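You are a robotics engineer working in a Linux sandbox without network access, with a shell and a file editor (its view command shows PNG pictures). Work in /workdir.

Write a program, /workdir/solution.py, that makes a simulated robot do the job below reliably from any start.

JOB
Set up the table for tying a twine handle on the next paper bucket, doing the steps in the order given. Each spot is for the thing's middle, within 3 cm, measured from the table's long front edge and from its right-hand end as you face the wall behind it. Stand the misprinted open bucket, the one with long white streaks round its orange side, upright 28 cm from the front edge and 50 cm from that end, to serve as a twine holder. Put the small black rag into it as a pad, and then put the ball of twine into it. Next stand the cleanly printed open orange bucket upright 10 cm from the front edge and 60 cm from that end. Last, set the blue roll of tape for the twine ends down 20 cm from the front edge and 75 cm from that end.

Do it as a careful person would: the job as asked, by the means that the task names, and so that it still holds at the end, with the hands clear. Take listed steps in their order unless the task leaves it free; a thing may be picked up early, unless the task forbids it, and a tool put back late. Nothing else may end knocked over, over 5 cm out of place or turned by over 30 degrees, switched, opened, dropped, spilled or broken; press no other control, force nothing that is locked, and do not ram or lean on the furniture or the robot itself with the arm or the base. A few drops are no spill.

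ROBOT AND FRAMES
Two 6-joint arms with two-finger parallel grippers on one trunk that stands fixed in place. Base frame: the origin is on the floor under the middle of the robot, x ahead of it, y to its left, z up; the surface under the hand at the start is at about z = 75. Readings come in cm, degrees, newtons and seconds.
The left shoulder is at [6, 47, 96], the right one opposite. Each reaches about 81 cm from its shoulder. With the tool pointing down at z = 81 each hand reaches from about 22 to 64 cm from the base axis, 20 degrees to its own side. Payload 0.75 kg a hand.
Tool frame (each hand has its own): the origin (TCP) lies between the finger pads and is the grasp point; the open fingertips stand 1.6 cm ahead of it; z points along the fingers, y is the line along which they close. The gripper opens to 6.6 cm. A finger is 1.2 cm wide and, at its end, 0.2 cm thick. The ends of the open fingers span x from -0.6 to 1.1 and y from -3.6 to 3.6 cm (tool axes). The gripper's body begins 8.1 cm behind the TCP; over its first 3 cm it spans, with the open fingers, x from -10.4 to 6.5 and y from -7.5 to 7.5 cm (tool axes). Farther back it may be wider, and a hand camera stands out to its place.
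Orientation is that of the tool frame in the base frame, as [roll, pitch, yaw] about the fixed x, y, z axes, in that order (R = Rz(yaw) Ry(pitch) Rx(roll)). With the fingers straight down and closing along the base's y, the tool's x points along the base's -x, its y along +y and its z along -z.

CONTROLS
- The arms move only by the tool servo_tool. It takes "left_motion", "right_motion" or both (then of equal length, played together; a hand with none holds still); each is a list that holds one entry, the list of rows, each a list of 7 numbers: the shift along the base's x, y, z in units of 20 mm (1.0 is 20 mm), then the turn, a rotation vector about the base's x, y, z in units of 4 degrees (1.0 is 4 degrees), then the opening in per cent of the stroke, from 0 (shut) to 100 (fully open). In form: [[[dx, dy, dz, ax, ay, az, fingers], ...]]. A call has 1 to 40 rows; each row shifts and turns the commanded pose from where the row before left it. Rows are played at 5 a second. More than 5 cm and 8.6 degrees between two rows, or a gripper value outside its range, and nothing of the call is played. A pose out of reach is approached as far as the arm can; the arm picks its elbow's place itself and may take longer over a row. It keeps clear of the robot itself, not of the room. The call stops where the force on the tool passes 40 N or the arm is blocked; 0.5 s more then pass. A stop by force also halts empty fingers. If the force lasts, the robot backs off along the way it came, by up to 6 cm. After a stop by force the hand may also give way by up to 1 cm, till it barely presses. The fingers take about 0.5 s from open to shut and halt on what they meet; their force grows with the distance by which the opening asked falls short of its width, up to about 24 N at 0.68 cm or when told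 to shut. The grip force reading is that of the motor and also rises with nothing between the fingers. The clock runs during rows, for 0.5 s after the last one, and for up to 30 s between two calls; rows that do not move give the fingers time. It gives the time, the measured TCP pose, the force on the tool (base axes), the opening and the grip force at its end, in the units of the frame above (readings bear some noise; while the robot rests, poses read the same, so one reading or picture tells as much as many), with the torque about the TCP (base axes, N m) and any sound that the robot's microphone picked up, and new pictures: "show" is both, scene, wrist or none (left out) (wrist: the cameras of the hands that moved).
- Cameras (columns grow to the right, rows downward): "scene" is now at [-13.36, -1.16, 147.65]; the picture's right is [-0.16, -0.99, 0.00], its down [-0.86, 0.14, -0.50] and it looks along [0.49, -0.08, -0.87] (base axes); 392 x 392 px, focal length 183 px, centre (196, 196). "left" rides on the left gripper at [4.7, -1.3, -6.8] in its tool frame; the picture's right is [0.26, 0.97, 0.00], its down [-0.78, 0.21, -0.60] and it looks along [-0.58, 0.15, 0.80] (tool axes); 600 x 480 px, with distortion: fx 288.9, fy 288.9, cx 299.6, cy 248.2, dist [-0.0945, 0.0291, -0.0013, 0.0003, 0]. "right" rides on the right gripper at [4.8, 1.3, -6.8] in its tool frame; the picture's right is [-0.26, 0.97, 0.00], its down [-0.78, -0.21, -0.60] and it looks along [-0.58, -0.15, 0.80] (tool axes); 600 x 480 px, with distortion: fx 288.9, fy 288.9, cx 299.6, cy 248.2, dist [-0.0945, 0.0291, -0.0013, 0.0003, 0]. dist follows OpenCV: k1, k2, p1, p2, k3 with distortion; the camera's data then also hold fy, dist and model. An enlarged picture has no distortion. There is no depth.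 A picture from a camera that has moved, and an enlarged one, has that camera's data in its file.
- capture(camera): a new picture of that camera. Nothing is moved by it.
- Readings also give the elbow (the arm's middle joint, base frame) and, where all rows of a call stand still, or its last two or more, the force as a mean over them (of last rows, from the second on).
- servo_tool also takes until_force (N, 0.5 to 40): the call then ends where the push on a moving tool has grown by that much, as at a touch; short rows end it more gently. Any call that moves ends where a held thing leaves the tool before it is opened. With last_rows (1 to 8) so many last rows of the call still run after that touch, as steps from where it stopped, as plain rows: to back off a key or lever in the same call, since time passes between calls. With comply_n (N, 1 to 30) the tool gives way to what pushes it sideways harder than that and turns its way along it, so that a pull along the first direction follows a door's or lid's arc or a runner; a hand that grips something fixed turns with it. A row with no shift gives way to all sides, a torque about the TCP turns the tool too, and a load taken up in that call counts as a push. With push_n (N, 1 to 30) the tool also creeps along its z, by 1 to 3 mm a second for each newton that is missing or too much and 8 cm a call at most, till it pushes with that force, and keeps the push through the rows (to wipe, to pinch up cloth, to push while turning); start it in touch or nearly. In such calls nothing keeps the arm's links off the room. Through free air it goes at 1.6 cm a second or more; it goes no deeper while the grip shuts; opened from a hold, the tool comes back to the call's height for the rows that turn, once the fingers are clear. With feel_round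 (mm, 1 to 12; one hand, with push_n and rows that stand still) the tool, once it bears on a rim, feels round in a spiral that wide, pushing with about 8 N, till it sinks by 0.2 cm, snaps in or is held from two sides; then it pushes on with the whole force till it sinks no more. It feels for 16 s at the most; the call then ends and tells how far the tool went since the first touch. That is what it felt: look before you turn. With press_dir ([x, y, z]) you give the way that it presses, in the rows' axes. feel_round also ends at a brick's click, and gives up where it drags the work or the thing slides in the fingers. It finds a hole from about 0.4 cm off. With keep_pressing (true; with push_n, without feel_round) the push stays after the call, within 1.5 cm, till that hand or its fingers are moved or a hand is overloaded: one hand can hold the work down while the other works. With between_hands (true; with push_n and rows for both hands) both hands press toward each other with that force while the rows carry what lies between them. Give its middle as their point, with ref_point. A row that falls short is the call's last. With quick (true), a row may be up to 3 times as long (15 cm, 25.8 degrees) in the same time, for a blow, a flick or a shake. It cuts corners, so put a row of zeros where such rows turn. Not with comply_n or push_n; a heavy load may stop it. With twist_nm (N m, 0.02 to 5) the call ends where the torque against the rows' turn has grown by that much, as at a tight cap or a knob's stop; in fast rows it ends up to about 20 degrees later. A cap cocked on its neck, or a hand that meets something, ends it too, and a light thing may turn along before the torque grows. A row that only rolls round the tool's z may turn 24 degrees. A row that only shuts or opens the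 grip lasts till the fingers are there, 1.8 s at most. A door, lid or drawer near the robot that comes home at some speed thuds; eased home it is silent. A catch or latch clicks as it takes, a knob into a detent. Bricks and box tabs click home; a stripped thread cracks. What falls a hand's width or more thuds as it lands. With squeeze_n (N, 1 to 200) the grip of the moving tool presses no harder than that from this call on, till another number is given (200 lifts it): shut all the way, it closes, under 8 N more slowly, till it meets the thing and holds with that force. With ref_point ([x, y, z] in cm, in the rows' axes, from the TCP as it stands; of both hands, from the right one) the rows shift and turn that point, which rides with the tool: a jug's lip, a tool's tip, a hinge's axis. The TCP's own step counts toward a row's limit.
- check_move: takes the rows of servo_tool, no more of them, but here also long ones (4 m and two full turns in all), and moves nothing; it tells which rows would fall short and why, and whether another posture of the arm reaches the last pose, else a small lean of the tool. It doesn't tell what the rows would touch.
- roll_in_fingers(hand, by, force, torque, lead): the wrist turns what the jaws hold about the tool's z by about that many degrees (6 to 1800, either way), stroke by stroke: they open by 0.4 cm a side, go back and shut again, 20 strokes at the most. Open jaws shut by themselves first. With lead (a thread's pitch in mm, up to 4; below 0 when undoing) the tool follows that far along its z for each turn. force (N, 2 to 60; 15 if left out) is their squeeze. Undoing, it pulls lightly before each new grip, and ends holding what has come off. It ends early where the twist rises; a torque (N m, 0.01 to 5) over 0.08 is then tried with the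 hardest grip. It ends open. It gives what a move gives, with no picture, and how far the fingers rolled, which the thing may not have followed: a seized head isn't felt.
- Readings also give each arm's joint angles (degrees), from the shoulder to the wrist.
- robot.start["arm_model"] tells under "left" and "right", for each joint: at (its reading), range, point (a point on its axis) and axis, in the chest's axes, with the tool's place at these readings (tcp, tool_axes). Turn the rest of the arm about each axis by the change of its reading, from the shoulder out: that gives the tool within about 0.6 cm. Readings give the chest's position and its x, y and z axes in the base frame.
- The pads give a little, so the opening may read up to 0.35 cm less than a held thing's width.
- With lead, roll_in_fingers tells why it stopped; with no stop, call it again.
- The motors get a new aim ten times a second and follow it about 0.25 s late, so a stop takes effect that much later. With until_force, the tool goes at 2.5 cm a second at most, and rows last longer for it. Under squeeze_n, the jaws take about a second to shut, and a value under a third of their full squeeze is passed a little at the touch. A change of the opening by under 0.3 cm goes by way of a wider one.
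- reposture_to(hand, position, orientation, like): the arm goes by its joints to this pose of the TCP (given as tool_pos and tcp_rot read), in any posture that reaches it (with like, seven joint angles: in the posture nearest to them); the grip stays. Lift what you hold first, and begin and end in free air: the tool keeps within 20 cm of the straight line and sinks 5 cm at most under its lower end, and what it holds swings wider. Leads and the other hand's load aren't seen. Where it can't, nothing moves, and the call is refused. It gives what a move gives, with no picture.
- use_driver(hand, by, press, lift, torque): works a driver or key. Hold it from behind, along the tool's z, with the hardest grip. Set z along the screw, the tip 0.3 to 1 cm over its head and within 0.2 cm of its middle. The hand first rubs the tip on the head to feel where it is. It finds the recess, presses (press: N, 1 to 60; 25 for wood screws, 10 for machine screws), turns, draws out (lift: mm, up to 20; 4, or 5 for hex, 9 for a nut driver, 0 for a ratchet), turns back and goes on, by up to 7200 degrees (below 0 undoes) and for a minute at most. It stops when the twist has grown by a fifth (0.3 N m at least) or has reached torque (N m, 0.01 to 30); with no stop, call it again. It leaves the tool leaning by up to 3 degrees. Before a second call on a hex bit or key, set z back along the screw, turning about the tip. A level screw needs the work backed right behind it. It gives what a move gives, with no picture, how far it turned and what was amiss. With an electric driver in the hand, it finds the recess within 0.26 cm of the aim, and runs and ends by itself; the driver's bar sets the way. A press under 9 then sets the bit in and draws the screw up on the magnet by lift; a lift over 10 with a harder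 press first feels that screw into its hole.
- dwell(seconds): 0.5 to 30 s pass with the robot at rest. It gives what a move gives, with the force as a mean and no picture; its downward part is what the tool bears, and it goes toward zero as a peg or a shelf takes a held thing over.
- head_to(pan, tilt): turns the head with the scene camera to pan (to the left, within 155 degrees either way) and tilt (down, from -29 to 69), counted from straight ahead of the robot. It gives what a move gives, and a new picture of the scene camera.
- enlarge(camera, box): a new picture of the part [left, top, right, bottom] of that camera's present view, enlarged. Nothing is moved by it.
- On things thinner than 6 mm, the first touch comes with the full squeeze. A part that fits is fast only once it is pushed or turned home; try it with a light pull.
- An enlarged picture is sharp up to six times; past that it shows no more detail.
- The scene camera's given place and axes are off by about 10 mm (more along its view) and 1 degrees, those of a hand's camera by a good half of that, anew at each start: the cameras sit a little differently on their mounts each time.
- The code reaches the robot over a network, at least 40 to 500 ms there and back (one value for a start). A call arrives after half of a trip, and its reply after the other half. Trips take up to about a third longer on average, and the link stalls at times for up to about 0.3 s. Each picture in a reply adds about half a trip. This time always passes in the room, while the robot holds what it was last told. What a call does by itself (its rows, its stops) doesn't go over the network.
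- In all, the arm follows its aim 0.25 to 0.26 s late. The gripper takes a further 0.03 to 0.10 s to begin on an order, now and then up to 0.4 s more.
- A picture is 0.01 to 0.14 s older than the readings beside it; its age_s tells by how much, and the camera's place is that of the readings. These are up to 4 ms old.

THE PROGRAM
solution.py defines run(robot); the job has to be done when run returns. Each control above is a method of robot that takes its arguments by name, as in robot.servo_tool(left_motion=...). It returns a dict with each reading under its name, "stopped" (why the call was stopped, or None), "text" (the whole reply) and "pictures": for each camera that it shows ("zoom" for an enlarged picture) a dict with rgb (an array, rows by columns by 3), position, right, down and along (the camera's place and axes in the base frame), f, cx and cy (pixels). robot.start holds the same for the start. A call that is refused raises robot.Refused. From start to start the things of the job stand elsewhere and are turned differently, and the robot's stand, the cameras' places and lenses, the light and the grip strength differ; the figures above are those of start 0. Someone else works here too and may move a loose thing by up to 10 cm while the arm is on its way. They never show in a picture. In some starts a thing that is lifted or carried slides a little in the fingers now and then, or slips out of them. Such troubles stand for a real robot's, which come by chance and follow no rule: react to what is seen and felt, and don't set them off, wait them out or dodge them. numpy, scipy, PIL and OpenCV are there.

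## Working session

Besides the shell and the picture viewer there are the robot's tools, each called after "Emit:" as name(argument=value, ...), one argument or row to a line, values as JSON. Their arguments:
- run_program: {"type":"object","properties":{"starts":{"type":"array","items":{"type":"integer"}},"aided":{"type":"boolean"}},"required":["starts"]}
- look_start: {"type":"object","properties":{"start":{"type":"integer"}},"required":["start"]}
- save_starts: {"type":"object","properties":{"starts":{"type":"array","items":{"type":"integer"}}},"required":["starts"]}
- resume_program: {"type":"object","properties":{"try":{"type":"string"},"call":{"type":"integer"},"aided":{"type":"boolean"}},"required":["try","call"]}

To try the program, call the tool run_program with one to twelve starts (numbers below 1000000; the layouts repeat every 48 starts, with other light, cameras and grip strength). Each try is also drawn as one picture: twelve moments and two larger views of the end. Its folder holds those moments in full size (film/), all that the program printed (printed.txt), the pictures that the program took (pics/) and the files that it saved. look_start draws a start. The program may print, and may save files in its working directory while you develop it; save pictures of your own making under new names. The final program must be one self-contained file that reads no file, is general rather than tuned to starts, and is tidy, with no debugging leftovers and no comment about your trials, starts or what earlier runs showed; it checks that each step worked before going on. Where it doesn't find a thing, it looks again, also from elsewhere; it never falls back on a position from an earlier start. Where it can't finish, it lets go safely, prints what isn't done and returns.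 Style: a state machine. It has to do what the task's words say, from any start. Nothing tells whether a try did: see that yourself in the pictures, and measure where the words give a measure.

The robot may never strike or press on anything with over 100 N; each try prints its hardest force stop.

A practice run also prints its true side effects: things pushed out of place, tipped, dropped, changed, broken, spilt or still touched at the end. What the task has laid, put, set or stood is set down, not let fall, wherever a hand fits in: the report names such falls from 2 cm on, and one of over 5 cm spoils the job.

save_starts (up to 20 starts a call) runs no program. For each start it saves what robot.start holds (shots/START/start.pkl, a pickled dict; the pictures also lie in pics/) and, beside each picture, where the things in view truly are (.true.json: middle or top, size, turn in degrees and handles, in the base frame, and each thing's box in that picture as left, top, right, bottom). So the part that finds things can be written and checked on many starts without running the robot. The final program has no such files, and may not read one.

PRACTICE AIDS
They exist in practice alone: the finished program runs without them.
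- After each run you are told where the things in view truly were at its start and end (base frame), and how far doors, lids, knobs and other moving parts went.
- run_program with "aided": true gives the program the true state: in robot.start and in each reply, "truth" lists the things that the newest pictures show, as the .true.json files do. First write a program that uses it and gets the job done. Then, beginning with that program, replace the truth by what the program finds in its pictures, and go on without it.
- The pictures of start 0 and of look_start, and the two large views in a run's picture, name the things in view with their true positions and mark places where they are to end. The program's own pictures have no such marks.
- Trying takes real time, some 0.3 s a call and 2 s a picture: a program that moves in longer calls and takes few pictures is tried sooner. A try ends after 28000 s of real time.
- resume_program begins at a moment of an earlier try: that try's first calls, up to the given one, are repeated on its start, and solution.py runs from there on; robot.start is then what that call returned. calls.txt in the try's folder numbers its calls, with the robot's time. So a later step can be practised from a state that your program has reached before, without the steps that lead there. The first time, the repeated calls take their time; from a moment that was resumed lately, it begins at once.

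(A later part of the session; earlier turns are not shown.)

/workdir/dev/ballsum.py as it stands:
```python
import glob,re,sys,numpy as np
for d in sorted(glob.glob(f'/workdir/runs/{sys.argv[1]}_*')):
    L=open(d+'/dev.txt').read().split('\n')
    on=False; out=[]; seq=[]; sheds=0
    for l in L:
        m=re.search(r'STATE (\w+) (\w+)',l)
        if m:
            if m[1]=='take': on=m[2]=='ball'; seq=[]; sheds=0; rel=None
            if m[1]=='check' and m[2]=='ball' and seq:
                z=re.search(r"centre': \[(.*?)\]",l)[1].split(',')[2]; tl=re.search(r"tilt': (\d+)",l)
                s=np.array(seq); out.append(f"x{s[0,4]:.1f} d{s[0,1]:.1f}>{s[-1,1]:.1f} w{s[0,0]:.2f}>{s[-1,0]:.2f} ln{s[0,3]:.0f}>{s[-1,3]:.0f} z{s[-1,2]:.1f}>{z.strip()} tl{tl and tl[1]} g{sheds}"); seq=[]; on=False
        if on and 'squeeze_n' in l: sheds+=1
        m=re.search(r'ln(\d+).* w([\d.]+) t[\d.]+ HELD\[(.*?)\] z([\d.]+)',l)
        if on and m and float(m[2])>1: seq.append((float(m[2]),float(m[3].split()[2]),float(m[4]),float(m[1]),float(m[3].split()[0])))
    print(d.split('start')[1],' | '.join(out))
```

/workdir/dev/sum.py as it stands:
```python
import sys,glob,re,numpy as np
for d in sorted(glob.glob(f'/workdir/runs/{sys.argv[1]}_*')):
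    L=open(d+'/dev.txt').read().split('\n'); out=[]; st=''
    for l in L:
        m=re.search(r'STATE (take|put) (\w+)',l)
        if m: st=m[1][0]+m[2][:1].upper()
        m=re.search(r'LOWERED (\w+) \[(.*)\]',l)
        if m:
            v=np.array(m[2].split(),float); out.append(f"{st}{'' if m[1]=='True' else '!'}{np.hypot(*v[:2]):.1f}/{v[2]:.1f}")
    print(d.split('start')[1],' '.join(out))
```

Emit:
run_program(
  starts=[4827,4877,4927,4946,4996,5047,5105,5156,5209,5262],
  aided=true,
)

```text
start 4827: the program ran to its end; ended at 338 s after 174 calls; force stops 0; side effects: ball of twine was let fall 2 cm into its place; picture: runs/051_start4827/film.png
truly, at the start (base frame, cm): misprinted bucket middle [37.9, -8.9, 82.2], turned -90.0 degrees; work table middle [61.4, 61.4, 37.5], turned -90.0 degrees; rag middle [65.3, -33.0, 76.3], its own corners [[63.6, -28.7, 76.4], [66.0, -38.3, 76.4], [65.5, -37.7, 75.3], [63.1, -28.0, 75.3]], 33% lying open; ball of twine middle [57.0, 9.0, 78.6], turned -90.0 degrees; blank bucket middle [37.2, 13.7, 82.2], turned -68.0 degrees; masking tape middle [57.5, 28.2, 76.2], turned -95.0 degrees; twine length middle [33.7, -28.0, 75.1]; twine length middle [38.2, -29.3, 76.7]; twine length middle [43.3, -24.2, 75.8]; twine length middle [38.3, -29.5, 76.6]; twine length middle [39.3, -30.1, 77.3]; twine length middle [38.4, -29.6, 76.5]; twine length middle [43.3, -26.6, 76.8]; twine length middle [38.3, -29.6, 76.4]; twine length middle [43.9, -24.4, 75.8]; twine length middle [47.0, -22.2, 76.1]
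truly, at the end (base frame, cm): misprinted bucket middle [52.5, -8.0, 82.2], turned -116.0 degrees; work table middle [61.4, 61.4, 37.5], turned -90.0 degrees; rag middle [53.3, -10.8, 77.7], its own corners [[58.0, -10.8, 78.2], [48.4, -8.3, 76.6], [49.9, -10.9, 76.6], [57.0, -13.2, 77.8]], 37% lying open; ball of twine middle [54.8, -5.2, 79.5], turned -141.0 degrees; blank bucket middle [34.6, 2.1, 82.2], turned -70.0 degrees; masking tape middle [45.5, 17.1, 76.2], turned -161.0 degrees; finished bucket middle [42.0, 47.9, 96.1], turned 60.0 degrees; finished bucket middle [42.0, 47.9, 95.2], turned 50.0 degrees; finished bucket middle [42.0, 47.9, 94.3], turned 70.0 degrees; finished bucket middle [42.0, 47.9, 93.5], turned 40.0 degrees; finished bucket middle [42.0, 47.9, 92.6], turned 80.0 degrees; finished bucket middle [42.0, 47.9, 91.7], turned 60.0 degrees; finished bucket middle [42.0, 47.9, 90.0], turned 70.0 degrees; finished bucket middle [42.0, 47.9, 88.2], turned 90.0 degrees; finished bucket middle [42.0, 47.9, 87.4], turned 70.0 degrees; finished bucket middle [42.0, 47.9, 86.5], turned 40.0 degrees
The misprinted bucket stands 0.3 cm from its spot.
The rag is in the holder.
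The ball of twine is in the holder.
The clean bucket stands 0.1 cm from its spot.
The tape stands 0.8 cm from its spot.
The table is set up.

start 4877: the program ran to its end; ended at 371 s after 203 calls; force stops 0; side effects: none; picture: runs/051_start4877/film.png
truly, at the start (base frame, cm): misprinted bucket middle [29.5, -3.6, 82.2], turned -97.0 degrees; work table middle [56.4, 66.4, 37.5], turned -90.0 degrees; rag middle [60.3, -28.0, 76.3], its own corners [[58.6, -23.7, 76.4], [61.0, -33.3, 76.4], [60.5, -32.7, 75.3], [58.1, -23.0, 75.3]], 33% lying open; ball of twine middle [52.3, 13.3, 78.6], turned -80.0 degrees; blank bucket middle [34.3, 17.7, 82.2], turned 83.0 degrees; masking tape middle [55.5, 32.5, 76.2], turned 80.0 degrees; finished bucket middle [37.0, 52.9, 96.1], turned 60.0 degrees; finished bucket middle [37.0, 52.9, 95.2], turned 50.0 degrees; finished bucket middle [37.0, 52.9, 94.3], turned 70.0 degrees; finished bucket middle [37.0, 52.9, 93.5], turned 40.0 degrees; finished bucket middle [37.0, 52.9, 92.6], turned 80.0 degrees; finished bucket middle [37.0, 52.9, 91.7], turned 60.0 degrees; finished bucket middle [37.0, 52.9, 90.8], turned 30.0 degrees; finished bucket middle [37.0, 52.9, 90.0], turned 70.0 degrees; finished bucket middle [37.0, 52.9, 89.1], turned 50.0 degrees; finished bucket middle [37.0, 52.9, 88.2], turned 90.0 degrees
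truly, at the end (base frame, cm): misprinted bucket middle [48.2, -3.5, 82.2], turned -115.0 degrees; work table middle [56.4, 66.4, 37.5], turned -90.0 degrees; rag middle [47.7, -1.7, 77.2], its own corners [[46.9, 2.6, 78.9], [48.6, -6.7, 77.4], [46.3, -5.9, 76.1], [46.8, 3.3, 77.5]], 33% lying open; ball of twine middle [51.8, -2.7, 80.1], turned 131.0 degrees; blank bucket middle [30.1, 6.9, 82.2], turned 85.0 degrees; masking tape middle [40.5, 21.6, 76.2], turned 156.0 degrees; finished bucket middle [37.0, 52.9, 96.1], turned 60.0 degrees; finished bucket middle [37.0, 52.9, 95.2], turned 50.0 degrees; finished bucket middle [37.0, 52.9, 94.3], turned 70.0 degrees; finished bucket middle [37.0, 52.9, 93.5], turned 40.0 degrees; finished bucket middle [37.0, 52.9, 92.6], turned 80.0 degrees; finished bucket middle [37.0, 52.9, 91.7], turned 60.0 degrees; finished bucket middle [37.0, 52.9, 90.8], turned 30.0 degrees; finished bucket middle [37.0, 52.9, 90.0], turned 70.0 degrees; finished bucket middle [37.0, 52.9, 89.1], turned 50.0 degrees; finished bucket middle [37.0, 52.9, 88.2], turned 90.0 degrees
The misprinted bucket stands 0.1 cm from its spot.
Setback: the fingers missed the rag.
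The rag is in the holder.
The ball of twine is in the holder.
The clean bucket is 5 cm from where it was seen.
The clean bucket is 3 cm from where it was seen.
The clean bucket stands 0.4 cm from its spot.
The tape stands 0.3 cm from its spot.
The table is set up.

start 4927: the program ran to its end; ended at 305 s after 172 calls; force stops 0; side effects: none; picture: runs/051_start4927/film.png
truly, at the start (base frame, cm): misprinted bucket middle [29.0, -7.0, 82.2], turned -90.0 degrees; work table middle [56.4, 61.4, 37.5], turned -90.0 degrees; rag middle [60.3, -33.0, 76.3], its own corners [[58.6, -28.7, 76.4], [61.0, -38.3, 76.4], [60.5, -37.7, 75.3], [58.1, -28.0, 75.3]], 33% lying open; ball of twine middle [50.3, 7.4, 78.6], turned 4.0 degrees; blank bucket middle [31.6, 13.2, 82.2], turned -20.0 degrees; masking tape middle [53.3, 25.0, 76.2], turned 81.0 degrees; finished bucket middle [37.0, 47.9, 96.1], turned 60.0 degrees; finished bucket middle [37.0, 47.9, 95.2], turned 50.0 degrees; finished bucket middle [37.0, 47.9, 94.3], turned 70.0 degrees; finished bucket middle [37.0, 47.9, 93.5], turned 40.0 degrees; finished bucket middle [37.0, 47.9, 92.6], turned 80.0 degrees; finished bucket middle [37.0, 47.9, 91.7], turned 60.0 degrees; finished bucket middle [37.0, 47.9, 90.8], turned 30.0 degrees; finished bucket middle [37.0, 47.9, 90.0], turned 70.0 degrees; twine length middle [35.1, -21.6, 75.1]; finished bucket middle [37.0, 47.9, 89.1], turned 50.0 degrees
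truly, at the end (base frame, cm): misprinted bucket middle [48.2, -8.3, 82.2], turned -89.0 degrees; work table middle [56.4, 61.4, 37.5], turned -90.0 degrees; rag middle [49.1, -9.1, 77.0], its own corners [[44.4, -7.0, 77.0], [52.8, -12.9, 77.0], [54.8, -9.7, 76.7], [45.4, -7.5, 76.1]], 39% lying open; ball of twine middle [50.2, -5.2, 80.3], turned -10.0 degrees; blank bucket middle [30.1, 2.0, 82.2], turned -20.0 degrees; masking tape middle [40.9, 16.8, 76.2], turned 10.0 degrees; finished bucket middle [37.0, 47.9, 96.1], turned 60.0 degrees; finished bucket middle [37.0, 47.9, 95.2], turned 50.0 degrees; finished bucket middle [37.0, 47.9, 94.3], turned 70.0 degrees; finished bucket middle [37.0, 47.9, 93.5], turned 40.0 degrees; finished bucket middle [37.0, 47.9, 92.6], turned 80.0 degrees; finished bucket middle [37.0, 47.9, 91.7], turned 60.0 degrees; finished bucket middle [37.0, 47.9, 90.8], turned 30.0 degrees; finished bucket middle [37.0, 47.9, 90.0], turned 70.0 degrees; finished bucket middle [37.0, 47.9, 89.1], turned 50.0 degrees; finished bucket middle [37.0, 47.9, 88.2], turned 90.0 degrees
The misprinted bucket stands 0.3 cm from its spot.
The rag is in the holder.
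The ball of twine is in the holder.
The clean bucket stands 0.5 cm from its spot.
The tape stands 0.6 cm from its spot.
The table is set up.

start 4946: the program ran to its end; ended at 319 s after 143 calls; force stops 0; side effects: none; picture: runs/051_start4946/film.png
truly, at the start (base frame, cm): misprinted bucket middle [30.7, 1.2, 82.2], turned 1.0 degrees; work table middle [56.4, 71.4, 37.5], turned -90.0 degrees; rag middle [60.3, -23.0, 76.3], its own corners [[58.6, -18.6, 76.4], [61.0, -28.3, 76.4], [60.5, -27.6, 75.3], [58.1, -18.0, 75.3]], 33% lying open; ball of twine middle [51.1, 17.9, 78.6], turned 2.0 degrees; blank bucket middle [32.6, 23.8, 82.2], turned -5.0 degrees; masking tape middle [53.0, 35.3, 76.2], turned 68.0 degrees; finished bucket middle [37.0, 57.9, 96.1], turned 60.0 degrees; finished bucket middle [37.0, 57.9, 95.2], turned 50.0 degrees; finished bucket middle [37.0, 57.9, 94.3], turned 70.0 degrees; twine length middle [34.3, -20.1, 77.3]; twine length middle [35.1, -11.6, 75.1]; twine length middle [33.2, -19.3, 76.7]; twine length middle [33.4, -19.5, 76.6]; twine length middle [38.3, -16.6, 76.8]; finished bucket middle [37.0, 57.9, 93.5], turned 40.0 degrees; twine length middle [33.4, -19.6, 76.5]
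truly, at the end (base frame, cm): misprinted bucket middle [49.0, 1.5, 82.2], turned 4.0 degrees; work table middle [56.4, 71.4, 37.5], turned -90.0 degrees; rag middle [50.7, 3.7, 77.4], its own corners [[47.3, 0.0, 76.7], [55.1, 4.4, 79.2], [53.2, 6.6, 76.8], [47.3, 1.8, 76.1]], 35% lying open; ball of twine middle [51.0, -1.5, 80.1], turned -64.0 degrees; blank bucket middle [30.3, 11.9, 82.2], turned -8.0 degrees; masking tape middle [41.0, 27.3, 76.2], turned 100.0 degrees; finished bucket middle [37.0, 57.9, 96.1], turned 60.0 degrees; finished bucket middle [37.0, 57.9, 95.2], turned 50.0 degrees; finished bucket middle [37.0, 57.9, 94.3], turned 70.0 degrees; finished bucket middle [37.0, 57.9, 93.5], turned 40.0 degrees; finished bucket middle [37.0, 57.9, 92.6], turned 80.0 degrees; finished bucket middle [37.0, 57.9, 91.7], turned 60.0 degrees; finished bucket middle [37.0, 57.9, 90.8], turned 30.0 degrees; finished bucket middle [37.0, 57.9, 90.0], turned 70.0 degrees; twine length middle [37.6, -35.1, 77.1]; twine length middle [39.7, -37.0, 77.1]
The misprinted bucket stands 0.8 cm from its spot.
The rag is in the holder.
The ball of twine is 6 cm from where it was seen.
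The ball of twine is in the holder.
The clean bucket stands 0.1 cm from its spot.
The tape stands 0.8 cm from its spot.
The table is set up.

start 4996: the program ran to its end; ended at 472 s after 199 calls; force stops 0; side effects: none; picture: runs/051_start4996/film.png
truly, at the start (base frame, cm): misprinted bucket middle [29.0, -7.0, 82.2], turned -90.0 degrees; work table middle [56.4, 61.4, 37.5], turned -90.0 degrees; rag middle [60.3, -33.0, 76.3], its own corners [[58.6, -28.7, 76.4], [61.0, -38.3, 76.4], [60.5, -37.7, 75.3], [58.1, -28.0, 75.3]], 33% lying open; ball of twine middle [51.3, 8.1, 78.6], turned 75.0 degrees; blank bucket middle [34.4, 13.3, 82.2], turned 13.0 degrees; masking tape middle [55.4, 24.9, 76.2], turned -164.0 degrees; twine length middle [35.1, -21.6, 75.1]; twine length middle [38.3, -24.2, 75.8]; twine length middle [38.3, -26.6, 76.8]; twine length middle [38.9, -24.4, 75.8]; twine length middle [33.2, -29.3, 76.7]; twine length middle [42.0, -22.2, 76.1]; twine length middle [34.3, -30.1, 77.3]; twine length middle [33.3, -29.5, 76.6]; twine length middle [42.4, -22.4, 76.0]; twine length middle [33.4, -29.6, 76.5]
truly, at the end (base frame, cm): misprinted bucket middle [48.5, -8.5, 82.2], turned -88.0 degrees; work table middle [56.4, 61.4, 37.5], turned -90.0 degrees; rag middle [49.8, -7.6, 76.9], its own corners [[46.1, -10.9, 77.0], [54.8, -6.4, 76.8], [53.7, -4.2, 76.2], [45.9, -10.3, 76.1]], 36% lying open; ball of twine middle [52.2, -9.1, 80.5], turned 56.0 degrees; blank bucket middle [30.1, 2.0, 82.2], turned 34.0 degrees; masking tape middle [40.5, 16.7, 76.2], turned 158.0 degrees; finished bucket middle [37.0, 47.9, 96.1], turned 60.0 degrees; finished bucket middle [37.0, 47.9, 95.2], turned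 50.0 degrees; finished bucket middle [37.0, 47.9, 94.3], turned 70.0 degrees; finished bucket middle [37.0, 47.9, 93.5], turned 40.0 degrees; finished bucket middle [37.0, 47.9, 92.6], turned 80.0 degrees; finished bucket middle [37.0, 47.9, 91.7], turned 60.0 degrees; finished bucket middle [37.0, 47.9, 90.8], turned 30.0 degrees; finished bucket middle [37.0, 47.9, 90.0], turned 70.0 degrees; finished bucket middle [37.0, 47.9, 89.1], turned 50.0 degrees; finished bucket middle [37.0, 47.9, 88.2], turned 90.0 degrees
The misprinted bucket stands 0.1 cm from its spot.
The rag is in the holder.
The clean bucket is in the way of the ball of twine.
The ball of twine is in the holder.
The clean bucket stands 0.3 cm from its spot.
The tape stands 0.2 cm from its spot.
The table is set up.

start 5047: the program ran to its end; ended at 321 s after 172 calls; force stops 0; side effects: none; picture: runs/051_start5047/film.png
truly, at the start (base frame, cm): misprinted bucket middle [29.0, -7.0, 82.2], turned -90.0 degrees; work table middle [56.4, 61.4, 37.5], turned -90.0 degrees; rag middle [60.3, -33.0, 76.3], its own corners [[58.6, -28.7, 76.4], [61.0, -38.3, 76.4], [60.5, -37.7, 75.3], [58.1, -28.0, 75.3]], 33% lying open; ball of twine middle [48.9, 7.2, 78.6], turned -126.0 degrees; blank bucket middle [28.8, 12.0, 82.2], turned -92.0 degrees; masking tape middle [53.3, 25.5, 76.2], turned -31.0 degrees; twine length middle [35.1, -21.6, 75.1]; twine length middle [38.3, -24.2, 75.8]; twine length middle [42.0, -22.2, 76.1]; twine length middle [38.9, -24.4, 75.8]; twine length middle [38.3, -26.6, 76.8]; twine length middle [42.4, -22.4, 76.0]; twine length middle [33.2, -29.3, 76.7]; twine length middle [34.3, -30.1, 77.3]; twine length middle [33.3, -29.5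, 76.6]; twine length middle [28.7, -28.0, 75.1]
truly, at the end (base frame, cm): misprinted bucket middle [48.0, -8.6, 82.2], turned -87.0 degrees; work table middle [56.4, 61.4, 37.5], turned -90.0 degrees; rag middle [49.6, -9.5, 77.0], its own corners [[45.4, -6.4, 77.2], [52.0, -13.7, 77.9], [53.5, -12.5, 76.8], [45.5, -7.0, 76.1]], 35% lying open; ball of twine middle [51.0, -6.3, 80.4], turned -152.0 degrees; blank bucket middle [30.1, 1.9, 82.2], turned -93.0 degrees; masking tape middle [39.9, 16.4, 76.2], turned 52.0 degrees; finished bucket middle [37.0, 47.9, 96.1], turned 60.0 degrees; finished bucket middle [37.0, 47.9, 95.2], turned 50.0 degrees; finished bucket middle [37.0, 47.9, 94.3], turned 70.0 degrees; finished bucket middle [37.0, 47.9, 93.5], turned 40.0 degrees; finished bucket middle [37.0, 47.9, 92.6], turned 80.0 degrees; finished bucket middle [37.0, 47.9, 91.7], turned 60.0 degrees; finished bucket middle [37.0, 47.9, 90.8], turned 30.0 degrees; finished bucket middle [37.0, 47.9, 90.0], turned 70.0 degrees; finished bucket middle [37.0, 47.9, 89.1], turned 50.0 degrees; finished bucket middle [37.0, 47.9, 88.2], turned 90.0 degrees
The misprinted bucket stands 0.3 cm from its spot.
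The rag is in the holder.
The ball of twine is in the holder.
The clean bucket stands 0.3 cm from its spot.
The tape stands 0.4 cm from its spot.
The table is set up.

start 5105: the program ran to its end; ended at 356 s after 191 calls; force stops 0; side effects: ball of twine was let fall 2 cm into its place; picture: runs/051_start5105/film.png
truly, at the start (base frame, cm): misprinted bucket middle [29.0, -2.0, 82.2], turned -90.0 degrees; work table middle [56.4, 66.4, 37.5], turned -90.0 degrees; rag middle [60.3, -28.0, 76.3], its own corners [[58.6, -23.6, 76.4], [61.0, -33.3, 76.4], [60.5, -32.6, 75.3], [58.1, -23.0, 75.3]], 33% lying open; ball of twine middle [49.5, 12.2, 78.6], turned -5.0 degrees; blank bucket middle [31.5, 18.2, 82.2], turned -20.0 degrees; masking tape middle [53.1, 27.2, 76.2], turned -25.0 degrees; finished bucket middle [37.0, 52.9, 96.1], turned 60.0 degrees; finished bucket middle [37.0, 52.9, 95.2], turned 50.0 degrees; finished bucket middle [37.0, 52.9, 94.3], turned 70.0 degrees; finished bucket middle [37.0, 52.9, 93.5], turned 40.0 degrees; finished bucket middle [37.0, 52.9, 92.6], turned 80.0 degrees; finished bucket middle [37.0, 52.9, 91.7], turned 60.0 degrees; finished bucket middle [37.0, 52.9, 90.8], turned 30.0 degrees; finished bucket middle [37.0, 52.9, 90.0], turned 70.0 degrees; finished bucket middle [37.0, 52.9, 89.1], turned 50.0 degrees; finished bucket middle [37.0, 52.9, 88.2], turned 90.0 degrees
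truly, at the end (base frame, cm): misprinted bucket middle [48.1, -3.2, 82.2], turned -108.0 degrees; work table middle [56.4, 66.4, 37.5], turned -90.0 degrees; rag middle [49.6, -1.6, 76.9], its own corners [[45.1, -3.9, 77.0], [54.7, -1.8, 77.7], [53.4, 1.0, 76.4], [45.4, -3.0, 76.1]], 37% lying open; ball of twine middle [50.3, -0.2, 80.9], turned 53.0 degrees; blank bucket middle [30.2, 7.0, 82.2], turned -19.0 degrees; masking tape middle [40.9, 21.9, 76.2], turned -50.0 degrees; finished bucket middle [37.0, 52.9, 96.1], turned 60.0 degrees; finished bucket middle [37.0, 52.9, 95.2], turned 50.0 degrees; finished bucket middle [37.0, 52.9, 94.3], turned 70.0 degrees; finished bucket middle [37.0, 52.9, 93.5], turned 40.0 degrees; finished bucket middle [37.0, 52.9, 92.6], turned 80.0 degrees; finished bucket middle [37.0, 52.9, 91.7], turned 60.0 degrees; finished bucket middle [37.0, 52.9, 90.8], turned 30.0 degrees; finished bucket middle [37.0, 52.9, 90.0], turned 70.0 degrees; finished bucket middle [37.0, 52.9, 89.1], turned 50.0 degrees; finished bucket middle [37.0, 52.9, 88.2], turned 90.0 degrees
The misprinted bucket stands 0.3 cm from its spot.
The rag is in the holder.
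Setback: the fingers missed the ball of twine.
The ball of twine is in the holder.
The clean bucket stands 0.3 cm from its spot.
The tape stands 0.6 cm from its spot.
The table is set up.

start 5156: the program ran to its end; ended at 322 s after 172 calls; force stops 0; side effects: none; picture: runs/051_start5156/film.png
truly, at the start (base frame, cm): misprinted bucket middle [30.9, -2.6, 82.2], turned 173.0 degrees; work table middle [56.4, 66.4, 37.5], turned -90.0 degrees; rag middle [60.3, -28.0, 76.3], its own corners [[58.6, -23.6, 76.4], [61.0, -33.3, 76.4], [60.5, -32.6, 75.3], [58.1, -23.0, 75.3]], 33% lying open; ball of twine middle [50.8, 13.6, 78.6], turned -98.0 degrees; blank bucket middle [29.2, 18.4, 82.2], turned -8.0 degrees; masking tape middle [52.2, 31.3, 76.2], turned 164.0 degrees; finished bucket middle [37.0, 52.9, 96.1], turned 60.0 degrees; finished bucket middle [37.0, 52.9, 95.2], turned 50.0 degrees; twine length middle [35.1, -16.6, 75.1]; finished bucket middle [37.0, 52.9, 94.3], turned 70.0 degrees; finished bucket middle [37.0, 52.9, 93.5], turned 40.0 degrees; twine length middle [38.3, -19.2, 75.8]; twine length middle [38.3, -21.6, 76.8]; twine length middle [42.0, -17.2, 76.1]; twine length middle [38.9, -19.4, 75.8]; finished bucket middle [37.0, 52.9, 92.6], turned 80.0 degrees
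truly, at the end (base frame, cm): misprinted bucket middle [48.2, -3.0, 82.2], turned 155.0 degrees; work table middle [56.4, 66.4, 37.5], turned -90.0 degrees; rag middle [50.4, -2.0, 77.0], its own corners [[45.6, -2.9, 76.7], [54.8, -3.2, 77.5], [53.7, 0.9, 76.1], [44.8, -0.2, 76.1]], 40% lying open; ball of twine middle [51.3, -3.3, 80.8], turned 83.0 degrees; blank bucket middle [30.0, 7.3, 82.2], turned -8.0 degrees; masking tape middle [40.9, 21.9, 76.2], turned 105.0 degrees; finished bucket middle [37.0, 52.9, 96.1], turned 60.0 degrees; finished bucket middle [37.0, 52.9, 95.2], turned 50.0 degrees; finished bucket middle [37.0, 52.9, 94.3], turned 70.0 degrees; finished bucket middle [37.0, 52.9, 93.5], turned 40.0 degrees; finished bucket middle [37.0, 52.9, 92.6], turned 80.0 degrees; finished bucket middle [37.0, 52.9, 91.7], turned 60.0 degrees; finished bucket middle [37.0, 52.9, 90.8], turned 30.0 degrees; finished bucket middle [37.0, 52.9, 90.0], turned 70.0 degrees; finished bucket middle [37.0, 52.9, 89.1], turned 50.0 degrees; finished bucket middle [37.0, 52.9, 88.2], turned 90.0 degrees
The misprinted bucket stands 0.3 cm from its spot.
The rag is in the holder.
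The ball of twine is in the holder.
The clean bucket stands 0.6 cm from its spot.
The tape stands 0.6 cm from its spot.
The table is set up.

start 5209: the program ran to its end; ended at 277 s after 137 calls; force stops 0; side effects: ball of twine was let fall 3 cm into its place; picture: runs/051_start5209/film.png
truly, at the start (base frame, cm): misprinted bucket middle [34.0, 3.0, 82.2], turned -90.0 degrees; work table middle [61.4, 71.4, 37.5], turned -90.0 degrees; rag middle [65.3, -23.0, 76.3], its own corners [[63.6, -18.6, 76.4], [66.0, -28.3, 76.4], [65.5, -27.6, 75.3], [63.1, -18.0, 75.3]], 33% lying open; ball of twine middle [57.0, 19.0, 78.6], turned -90.0 degrees; blank bucket middle [34.8, 23.2, 82.2], turned 8.0 degrees; masking tape middle [60.7, 32.3, 76.2], turned -72.0 degrees; twine length middle [40.1, -11.6, 75.1]; twine length middle [33.7, -18.0, 75.1]; twine length middle [38.2, -19.3, 76.7]; twine length middle [39.3, -20.1, 77.3]; twine length middle [38.4, -19.5, 76.6]; twine length middle [38.4, -19.6, 76.5]; twine length middle [38.3, -19.6, 76.4]; finished bucket middle [42.0, 57.9, 96.1], turned 60.0 degrees; twine length middle [43.3, -16.6, 76.8]; twine length middle [43.3, -14.2, 75.8]
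truly, at the end (base frame, cm): misprinted bucket middle [53.1, 1.0, 82.2], turned -90.0 degrees; work table middle [61.4, 71.4, 37.5], turned -90.0 degrees; rag middle [53.1, 3.7, 77.5], its own corners [[50.5, -0.1, 77.2], [56.8, 6.7, 79.5], [55.2, 7.4, 77.6], [51.9, 0.7, 76.3]], 36% lying open; ball of twine middle [55.3, -1.8, 79.5], turned -101.0 degrees; blank bucket middle [34.8, 12.0, 82.2], turned 5.0 degrees; masking tape middle [44.9, 26.6, 76.2], turned -75.0 degrees; finished bucket middle [42.0, 57.9, 96.1], turned 60.0 degrees; finished bucket middle [42.0, 57.9, 95.2], turned 50.0 degrees; finished bucket middle [42.0, 57.9, 94.3], turned 70.0 degrees; finished bucket middle [42.0, 57.9, 93.5], turned 40.0 degrees; finished bucket middle [42.0, 57.9, 92.6], turned 80.0 degrees; finished bucket middle [42.0, 57.9, 91.7], turned 60.0 degrees; finished bucket middle [42.0, 57.9, 90.8], turned 30.0 degrees; twine length middle [42.6, -35.1, 77.1]; finished bucket middle [42.0, 57.9, 90.0], turned 70.0 degrees; twine length middle [44.7, -37.0, 77.1]
The misprinted bucket stands 0.5 cm from its spot.
The rag is in the holder.
The ball of twine is in the holder.
The clean bucket stands 0.3 cm from its spot.
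The tape stands 0.2 cm from its spot.
The table is set up.

start 5262: the program ran to its end; ended at 317 s after 171 calls; force stops 0; side effects: none; picture: runs/051_start5262/film.png
truly, at the start (base frame, cm): misprinted bucket middle [29.0, 3.0, 82.2], turned -90.0 degrees; work table middle [56.4, 71.4, 37.5], turned -90.0 degrees; rag middle [60.3, -23.0, 76.3], its own corners [[58.6, -18.6, 76.4], [61.0, -28.3, 76.4], [60.5, -27.6, 75.3], [58.1, -18.0, 75.3]], 33% lying open; ball of twine middle [53.3, 19.8, 78.6], turned 131.0 degrees; blank bucket middle [33.5, 22.1, 82.2], turned 177.0 degrees; masking tape middle [54.7, 32.6, 76.2], turned -173.0 degrees; finished bucket middle [37.0, 57.9, 96.1], turned 60.0 degrees; finished bucket middle [37.0, 57.9, 95.2], turned 50.0 degrees; finished bucket middle [37.0, 57.9, 94.3], turned 70.0 degrees; finished bucket middle [37.0, 57.9, 93.5], turned 40.0 degrees; finished bucket middle [37.0, 57.9, 92.6], turned 80.0 degrees; finished bucket middle [37.0, 57.9, 91.7], turned 60.0 degrees; finished bucket middle [37.0, 57.9, 90.8], turned 30.0 degrees; finished bucket middle [37.0, 57.9, 90.0], turned 70.0 degrees; finished bucket middle [37.0, 57.9, 89.1], turned 50.0 degrees; finished bucket middle [37.0, 57.9, 88.2], turned 90.0 degrees
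truly, at the end (base frame, cm): misprinted bucket middle [48.9, 1.7, 82.2], turned -89.0 degrees; work table middle [56.4, 71.4, 37.5], turned -90.0 degrees; rag middle [50.2, 3.6, 77.3], its own corners [[47.3, -0.6, 76.7], [54.5, 5.9, 78.7], [51.7, 7.6, 76.1], [46.7, 1.9, 76.1]], 38% lying open; ball of twine middle [51.3, -1.1, 80.4], turned 104.0 degrees; blank bucket middle [30.3, 12.4, 82.2], turned 174.0 degrees; masking tape middle [40.5, 26.7, 76.2], turned -176.0 degrees; finished bucket middle [37.0, 57.9, 96.1], turned 60.0 degrees; finished bucket middle [37.0, 57.9, 95.2], turned 50.0 degrees; finished bucket middle [37.0, 57.9, 94.3], turned 70.0 degrees; finished bucket middle [37.0, 57.9, 93.5], turned 40.0 degrees; finished bucket middle [37.0, 57.9, 92.6], turned 80.0 degrees; finished bucket middle [37.0, 57.9, 91.7], turned 60.0 degrees; finished bucket middle [37.0, 57.9, 90.8], turned 30.0 degrees; finished bucket middle [37.0, 57.9, 90.0], turned 70.0 degrees; twine length middle [37.6, -35.1, 77.1]; finished bucket middle [37.0, 57.9, 89.1], turned 50.0 degrees
The misprinted bucket stands 0.6 cm from its spot.
The rag is in the holder.
The clean bucket is in the way of the ball of twine.
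The ball of twine is in the holder.
The clean bucket stands 0.7 cm from its spot.
The tape stands 0.0 cm from its spot.
The table is set up.
```

```bash
cd /workdir && python dev/ballsum.py 051; python dev/sum.py 051
```

```text
4827 x-0.1 d2.4>2.5 w5.62>5.62 ln25>22 z79.6>78.6 tl0 g3 | x0.1 d1.9>1.9 w5.65>5.63 ln9>18 z82.2>79.5 tl1 g3
4877 x-0.2 d2.0>2.6 w5.85>5.70 ln16>14 z79.4>78.6 tl0 g3 | x0.1 d2.1>3.2 w5.78>5.39 ln1>21 z81.5>80.1 tl48 g3
4927 x0.4 d1.9>2.1 w5.76>5.62 ln16>14 z79.9>78.6 tl0 g3 | x0.2 d2.3>2.7 w5.74>5.57 ln8>17 z81.7>80.3 tl3 g3
4946 x0.5 d2.0>2.2 w5.64>5.61 ln1>23 z81.6>80.1 tl13 g3
4996 x0.1 d2.0>2.1 w5.75>5.77 ln16>13 z80.0>78.6 tl0 g3 | x0.1 d2.1>2.2 w5.73>5.68 ln9>22 z82.6>80.5 tl6 g3
5047 x-0.0 d2.0>2.1 w5.69>5.69 ln16>14 z80.4>78.6 tl0 g3 | x-0.3 d2.0>2.2 w5.76>5.69 ln16>17 z82.5>80.4 tl24 g3
5105 x-0.0 d1.9>1.9 w5.56>5.56 ln16>14 z80.1>78.6 tl0 g3 | x0.1 d2.5>2.6 w5.48>5.48 ln18>21 z82.9>80.9 tl22 g3
5156 x0.2 d2.1>2.4 w5.53>5.53 ln16>14 z79.9>78.6 tl0 g3 | x0.4 d2.4>2.4 w5.47>5.43 ln1>24 z82.2>80.8 tl26 g3
5209 x0.0 d2.0>2.1 w5.68>5.68 ln16>31 z82.8>79.5 tl2 g3
5262 x0.6 d2.1>2.3 w5.83>5.70 ln1>23 z82.0>80.4 tl10 g3
4827 tM0.3/-0.1 pM0.0/0.1 tR0.3/-0.2 pR0.0/0.2 tB0.1/0.6 pB0.4/-0.2 tB0.1/0.4 pB0.0/0.2 tC0.1/-0.1 pC0.2/-0.0 tT0.0/0.1 pT0.3/0.1
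4877 tM0.2/0.0 pM0.2/0.4 tR0.3/0.1 tR0.2/0.1 pR0.1/0.2 tB0.3/0.5 pB0.1/-0.2 tB0.1/0.3 pB0.1/-0.1 tC0.1/0.1 pC0.4/0.3 tT0.3/-0.3 pT0.1/0.1
4927 tM0.1/-0.0 pM0.1/0.1 tR0.1/0.1 pR0.2/0.3 tB0.2/0.5 pB0.3/-0.2 tB0.2/0.3 pB0.1/-0.2 tC0.0/-0.0 pC0.1/0.2 tT0.1/-0.1 pT0.7/0.6
4946 tM0.0/-0.0 pM0.5/0.4 tR0.1/-0.1 pR0.2/0.6 tB0.1/0.3 pB0.1/0.0 tC0.0/-0.0 pC0.1/0.3 tT0.0/0.1 pT0.2/0.1
4996 tM0.1/0.1 pM0.1/0.2 tR0.1/-0.0 pR0.1/0.6 tC0.1/0.0 pC0.2/0.3 tB0.1/0.6 pB0.3/-0.2 tB0.2/0.4 pB0.1/-0.1 tC0.1/-0.1 pC0.1/-0.0 tT0.1/0.1 pT0.2/-0.1
5047 tM0.1/-0.1 pM0.1/0.1 tR0.1/-0.2 pR0.1/0.8 tB0.2/0.5 pB0.3/-0.2 tB0.2/0.4 pB0.1/0.1 tC0.0/0.1 pC0.1/0.0 tT0.1/-0.1 pT0.2/0.1
5105 tM0.1/-0.0 pM0.1/0.0 tR0.1/0.0 pR0.2/0.7 tB0.2/0.6 pB0.2/-0.3 tB0.1/0.0 tB0.3/0.6 pB0.1/0.1 tC0.1/0.1 pC0.1/0.1 tT0.1/-0.1 pT0.2/-0.0
5156 tM0.1/-0.1 pM0.1/0.3 tR0.1/-0.0 pR0.2/0.7 tB0.2/0.4 pB0.1/-0.1 tB0.1/0.3 pB0.2/0.1 tC0.1/-0.1 pC0.1/0.0 tT0.1/-0.2 pT0.4/0.0
5209 tM0.3/-0.2 pM0.3/-0.0 tR0.1/-0.2 pR0.0/0.0 tB0.0/0.5 pB0.2/-0.2 tC0.1/0.1 pC0.1/0.1 tT0.1/0.0 pT0.3/0.1
5262 tM0.1/0.0 pM0.4/0.6 tR0.1/-0.0 pR0.1/0.4 tC0.1/0.0 pC0.3/-0.0 tB0.1/0.3 pB0.2/0.1 tC0.1/-0.0 pC0.1/0.1 tT0.2/-0.0 pT0.4/-0.0
```

```bash
cd /workdir && for s in 4996 5262; do echo == $s; grep -n "plan \|MOVED" runs/051_start$s/dev.txt | cut -c1-150; done; echo; sed -n '/STATE reach ball/,/STATE reach clean/p' runs/051_start5105/dev.txt | grep -v "look\b" | grep -B14 -A8 SETBACK | cut -c1-190
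```

```text
== 4996
18:8    plan misprinted bucket right 255 [47.3 -7.4] 1.0s
62:30    plan rag right 797 None 0.5s
76:40    MOVED rag [60.3, -33.0, 76.3] 39 [60.1, -33.1, 76.6]
115:64    plan ball of twine left 27 [28.  -5.4] 7.7s
116:65    MOVED blank bucket [34.4, 13.3, 82.2] 64 [40.2, 13.1, 82.2]
133:71    plan clean bucket left 199 [31.  24.6] 13.0s
164:89    MOVED blank bucket [31.2, 24.2, 84.2] 86 [31.6, 23.5, 82.2]
176:92    plan ball of twine left 427 [30.   0.6] 9.5s
188:100    MOVED ball of twine [51.4, 7.9, 78.6] 99 [51.6, 7.5, 78.6]
223:122    plan ball of twine right 24 None 2.0s
256:146    MOVED rag [49.5, -7.4, 77.2] 145 [49.8, -7.6, 76.9]
274:155    plan clean bucket left 24 [29.3  2.6] 1.0s
315:176    plan tape left 144 [39.3 17.6] 0.7s
347:197    MOVED masking tape [55.4, 24.9, 76.2] 179 [40.5, 16.7, 76.2]
== 5262
18:8    plan misprinted bucket left 115 [48.1  2. ] 1.1s
63:31    plan rag right 801 None 0.6s
76:40    MOVED rag [60.3, -23.0, 76.3] 39 [60.2, -22.9, 76.7]
117:66    plan ball of twine left 423 None 1.1s
121:69    MOVED ball of twine [53.3, 19.8, 78.6] 68 [46.9, 22.4, 78.6]
123:70    MOVED ball of twine [46.9, 22.4, 78.6] 69 [45.6, 22.9, 78.6]
139:75    plan clean bucket left 24 [31.8 34. ] 2.6s
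170:93    MOVED blank bucket [31.6, 34.0, 84.0] 90 [32.5, 33.9, 82.2]
182:96    plan ball of twine left 485 None 1.0s
232:129    plan clean bucket left 24 [30.1 12. ] 0.4s
274:151    plan tape left 80 [40.1 27. ] 0.9s
299:168    MOVED masking tape [54.7, 32.6, 76.2] 153 [40.5, 26.7, 76.2]

94 STATE reach ball of twine {'at': 94, 'centre': [28.8, -3.4, 78.6], 'tilt': 0}
94    plan ball of twine right 253 None 2.0s
95   r p[28.21 -4.02 96.21] ln2 yw180 lag[-0.31 -0.52  0.41] F[-9.4, -20.2, -6.1] w6.59 t186.6   
96    find ball of twine: True [28.7 -3.3]  err[-0.1  0.1] at96 z78.6 tilt0
97   r p[28.15 -3.55 87.73] ln2 yw180 lag[-0.26 -0.26  0.93] F[1.8, 3.9, 5.9] w6.59 t189.3   
98    find ball of twine: True [28.8 -3.2]  err[0.  0.2] at98 z78.6 tilt0
98 STATE take ball of twine {'at': 98, 'centre': [28.8, -3.4, 78.6], 'tilt': 0}
99    MOVED ball of twine [28.8, -3.4, 78.6] 98 [26.2, 4.0, 78.6]
99   r p[28.19 -3.52 85.1 ] ln3 yw180 lag[-0.38 -0.39  0.81] F[-0.2, -2.2, 5.0] w6.59 t191.7   
100   r p[28.45 -3.09 82.88] ln2 yw180 lag[-0.35 -0.2   0.8 ] F[2.4, 3.5, 6.1] w6.59 t193.6   
101   r p[28.47 -3.29 81.42] ln2 yw180 lag[-0.38 -0.3   0.82] F[1.4, 4.7, 5.1] w6.59 t195.2   
101    LOWERED True [-0.05 -0.09  0.02]
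102   r p[28.53 -3.3  80.82] ln2 yw180 lag[-0.37 -0.4   0.84] F[1.2, 2.3, 5.0] w6.59 t196.3   
103   r p[28.56 -3.34 80.59] ln2 yw180 lag[-0.34 -0.44  0.61] F[2.5, 4.4, 4.8] w0.0 t198.0 HELD[-2.24 -7.5   1.8 ] z78.6 tl0 {'squeeze_n': 200} 
103 SETBACK the fingers missed the ball of twine
103 STATE recover ball of twine {'at': 103, 'centre': [26.2, 4.0, 78.6], 'tilt': 0}
103    before release {'at': 103, 'centre': [26.2, 4.0, 78.6], 'tilt': 0}
104   r p[28.52 -3.34 80.56] ln2 yw180 lag[-0.38 -0.44  0.58] F[-4.0, -6.6, 2.8] w6.59 t199.7  {'squeeze_n': 200} 
105   r p[28.28 -3.89 80.73] ln4 yw180 lag[-0.6  -1.   -0.84] F[-4.5, -7.3, -5.2] w6.59 t201.0   
106   r p[28.56 -3.25 82.1 ] ln4 yw180 lag[-0.55 -0.91 -0.9 ] F[-3.9, -8.9, -5.7] w6.59 t202.3   
107   r p[28.56 -3.2  82.18] ln4 yw180 lag[-0.55 -0.86 -0.82] F[2.4, 3.9, -3.8] w4.0 t204.2  {'squeeze_n': 200} 
108   r p[28.37 -3.3  91.82] ln8 yw180 lag[-0.35 -0.44 -1.58] F[-1.4, -1.9, -8.8] w4.0 t206.8   
109   r p[28.76 -2.76 94.31] ln7 yw180 lag[-0.34 -0.31 -0.67] F[-5.8, -11.4, -6.8] w4.0 t208.1   
```

```bash
cd /workdir && ls && ls dev runs | head -120 && grep -n "def plan_inserting" -A75 src/e_plan.py
```

```text
dev
pics
runs
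shots
solution.py
src
start0
dev:
b1.py
b2.py
ballsum.py
build.sh
carry.sh
cloth.py
common.py
data.pkl
dlib.py
e1.py
e2.py
e3.py
e4.py
e5.py
e6.py
e7.py
e8.py
ed.py
explib.py
explib2.py
far.py
held.py
hid.py
lib.py
m1.png
m2.png
m2.py
mc.py
mkdata.py
mont.py
p1.py
p2.py
p3.py
p4.py
r1.py
r2.py
rel.py
s1.py
s2.py
s3.py
s4.py
sag.py
show.py
solution_final_candidate1.py
src_bak1
src_bak2
src_bak3
src_v0
sum.py
t1.py
t10.py
t11.py
t12.py
t13.py
t14.py
t2.py
t3.py
t4.py
t5.py
t6.py
t7.py
t8.py
t9.py
tab.py
tail.py
x1.py
x2.py
x3.py
x4.py
x5.py
x6.py
xb1.py
xr1.py
xr2.py
xr3.py
xr4.py
xs.py

runs:
002_start1
004_start0
005_start0
006_start0
006_start1
007_start0
008_start0
009_start0
010_start12
010_start16
010_start2
010_start23
010_start3
010_start4
011_start0
012_start0
013_start0
014_start0
014_start5
015_start0
016_start0
016_start12
016_start2
016_start3
017_start0
018_start1
018_start12
018_start2
018_start4
018_start5
018_start6
019_start1
019_start3
020_start10
020_start11
020_start13
020_start7
020_start8
020_start9
021_start10
265:def plan_inserting(hand, table, hold, holder):
266-    """Best way to lay a held thing into the holder, as low as the hand fits in: (cost, p, R)."""
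267-    def lowest(points, margin):
268-        radii = np.array([FOOT_R - 0.1, RIM_R - 0.45, RIM_R - 0.4, RIM_R + 2 * margin, RIM_R + 2 * margin + 0.3]) - margin
269-        floor = np.interp(norm(points[..., :2] - holder.place), radii, (TABLE_Z, RIM_Z, RIM_Z + 0.1, RIM_Z + 0.1, TABLE_Z + 2))
270-        return (floor - points[..., 2]).max(-1)
271-
272-    thing = hold.thing
273-    axes, _ = leanings(hand.side, holder.place, np.r_[0:15:5, 15:30:2.5, 30:51:5])
274-    offsets = np.r_[ring(0, 0, 1), ring(1.2, 0, 6), ring(2.2, 0, 8), ring(3.0, 0, 15)]
275-    offsets = offsets[norm(offsets) < thing.aside + 2.5]
276-    padding = 2 * (norm(offsets[:, None, :2] - holder.covered) < 2.5).sum(-1) * CELL ** 2 / (np.pi * 2.5 ** 2)
277-    R, offset, pad = np.repeat(axes, len(offsets), 0), np.tile(offsets, (len(axes), 1)), np.tile(padding, len(axes))
278-    middle = R @ hold.points.mean(0)
279-    height = middle[:, 2] - (R[:, 2] @ hold.points.T).min(-1)
280-    p = at_height(holder.place, FLOOR_Z + 0.3) + offset + np.outer(height + pad, UP) - middle
281-    cost = (hand.strain(p + 2 * UP, R) + 0.5 * poor_sight(hand, table, p, R) + 4 * ramp(height, 4.6, 5.6)
282-            + 0.7 * abs(norm(offset) - thing.aside))
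283-    use = cheapest(cost + 2 * pad + norm((p - 8 * R[..., 2])[:, :2] - holder.place), 3000)
284-    p, R, cost, pad = p[use], R[use], cost[use], pad[use]
285-    shape = np.concatenate([hand.fingers(p, R, thing.release), placed(hand.housing, p, R)], -2)
286-    fall = np.maximum(lowest(shape, 0.6), lowest(placed(hold.points, p, R), 0.6)).clip(0)
287-    drop = fall + 0.7 * pad
288-    p, cost = p + np.outer(fall.clip(hold.slack), UP), np.where(fall + pad < 4.6, cost + drop + 0.8 * drop ** 2, np.inf)
289-    use = cheapest(cost, 60)
290-    if not len(use):
291-        return np.inf, None, None
292-    p, R = p[use], R[use]
293-    cost = cost[use] + crowding(table.gap(hand.body(p, R), [thing, holder]))
294-    return cost.min(), p[cost.argmin()], R[cost.argmin()]
295-
296-
297-def plan_putting(hand, table, hold, place):
298-    if place is None:
299-        return plan_inserting(hand, table, hold, table.things[0])
300-    return plan_standing(hand, table, hold, place)
301-
302-
303-def plan_move(hand, table, thing, place):
304-    """Best of a thing's grips for taking it to a place (None: into the holder): (cost, its number)."""
305-    p, R, cost = grips_of(hand, thing)
306-    cost = cost + hand.strain(p + 3 * UP * thing.level, R) + poor_sight(hand, table, p - 6 * R[..., 2], R)
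307-    for side, failed in thing.failed_grips:
308-        cost += 2 * (side == hand.side) * alike(R, failed)
309-    use = cheapest(cost, 200)
310-    if not len(use):
311-        return np.inf, None
312-    cost = cost[use] + approach_cost(hand, table, thing, p[use], R[use])
313-    best = np.inf, None
314-    for _ in range(8):
315-        i = cost.argmin()
316-        if cost[i] >= best[0]:
317-            break
318-        total = cost[i] + plan_putting(hand, table, Hold(thing, p[use[i]], R[use[i]]), place)[0]
319-        best = min(best, (total, use[i]), key=lambda plan: plan[0])
320-        cost[alike(R[use], R[use[i]])] = np.inf
321-    return best
322-
323-
324-def free_places(table, thing, cost_of, count):
325-    """Places with room for a thing and the hand round it, the cheapest first."""
326-    places = table_grid(*zip(table.corner + (thing.radius + 3, 20), table.corner + (45, 90)), 2).reshape(-1, 3)
327-    room = table.gap(places[:, None], [thing]) - thing.radius
328-    cost = np.where(room > 2, cost_of(places[:, :2]) + 10 * ramp(room, 7, 2), np.inf)
329-    return places[cheapest(cost, count), :2]
330-
331-
332-def plan_either(hands, table, thing, place):
333-    """The better hand's way to take a thing to a place: (cost, grip, hand, place)."""
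334-    return min([(*plan_move(hand, table, thing, place), hand, place) for hand in hands], key=lambda plan: plan[0])
335-
336-
337-def plan_delivery(hands, table):
338-    """Next move of the step's thing, to its goal or to where both hands reach it well: (cost, grip, hand, place)."""
339-    def farther_shoulder(places):
340-        return np.max([norm(places - shoulder[:2]) for shoulder in SHOULDER.values()], 0)
```

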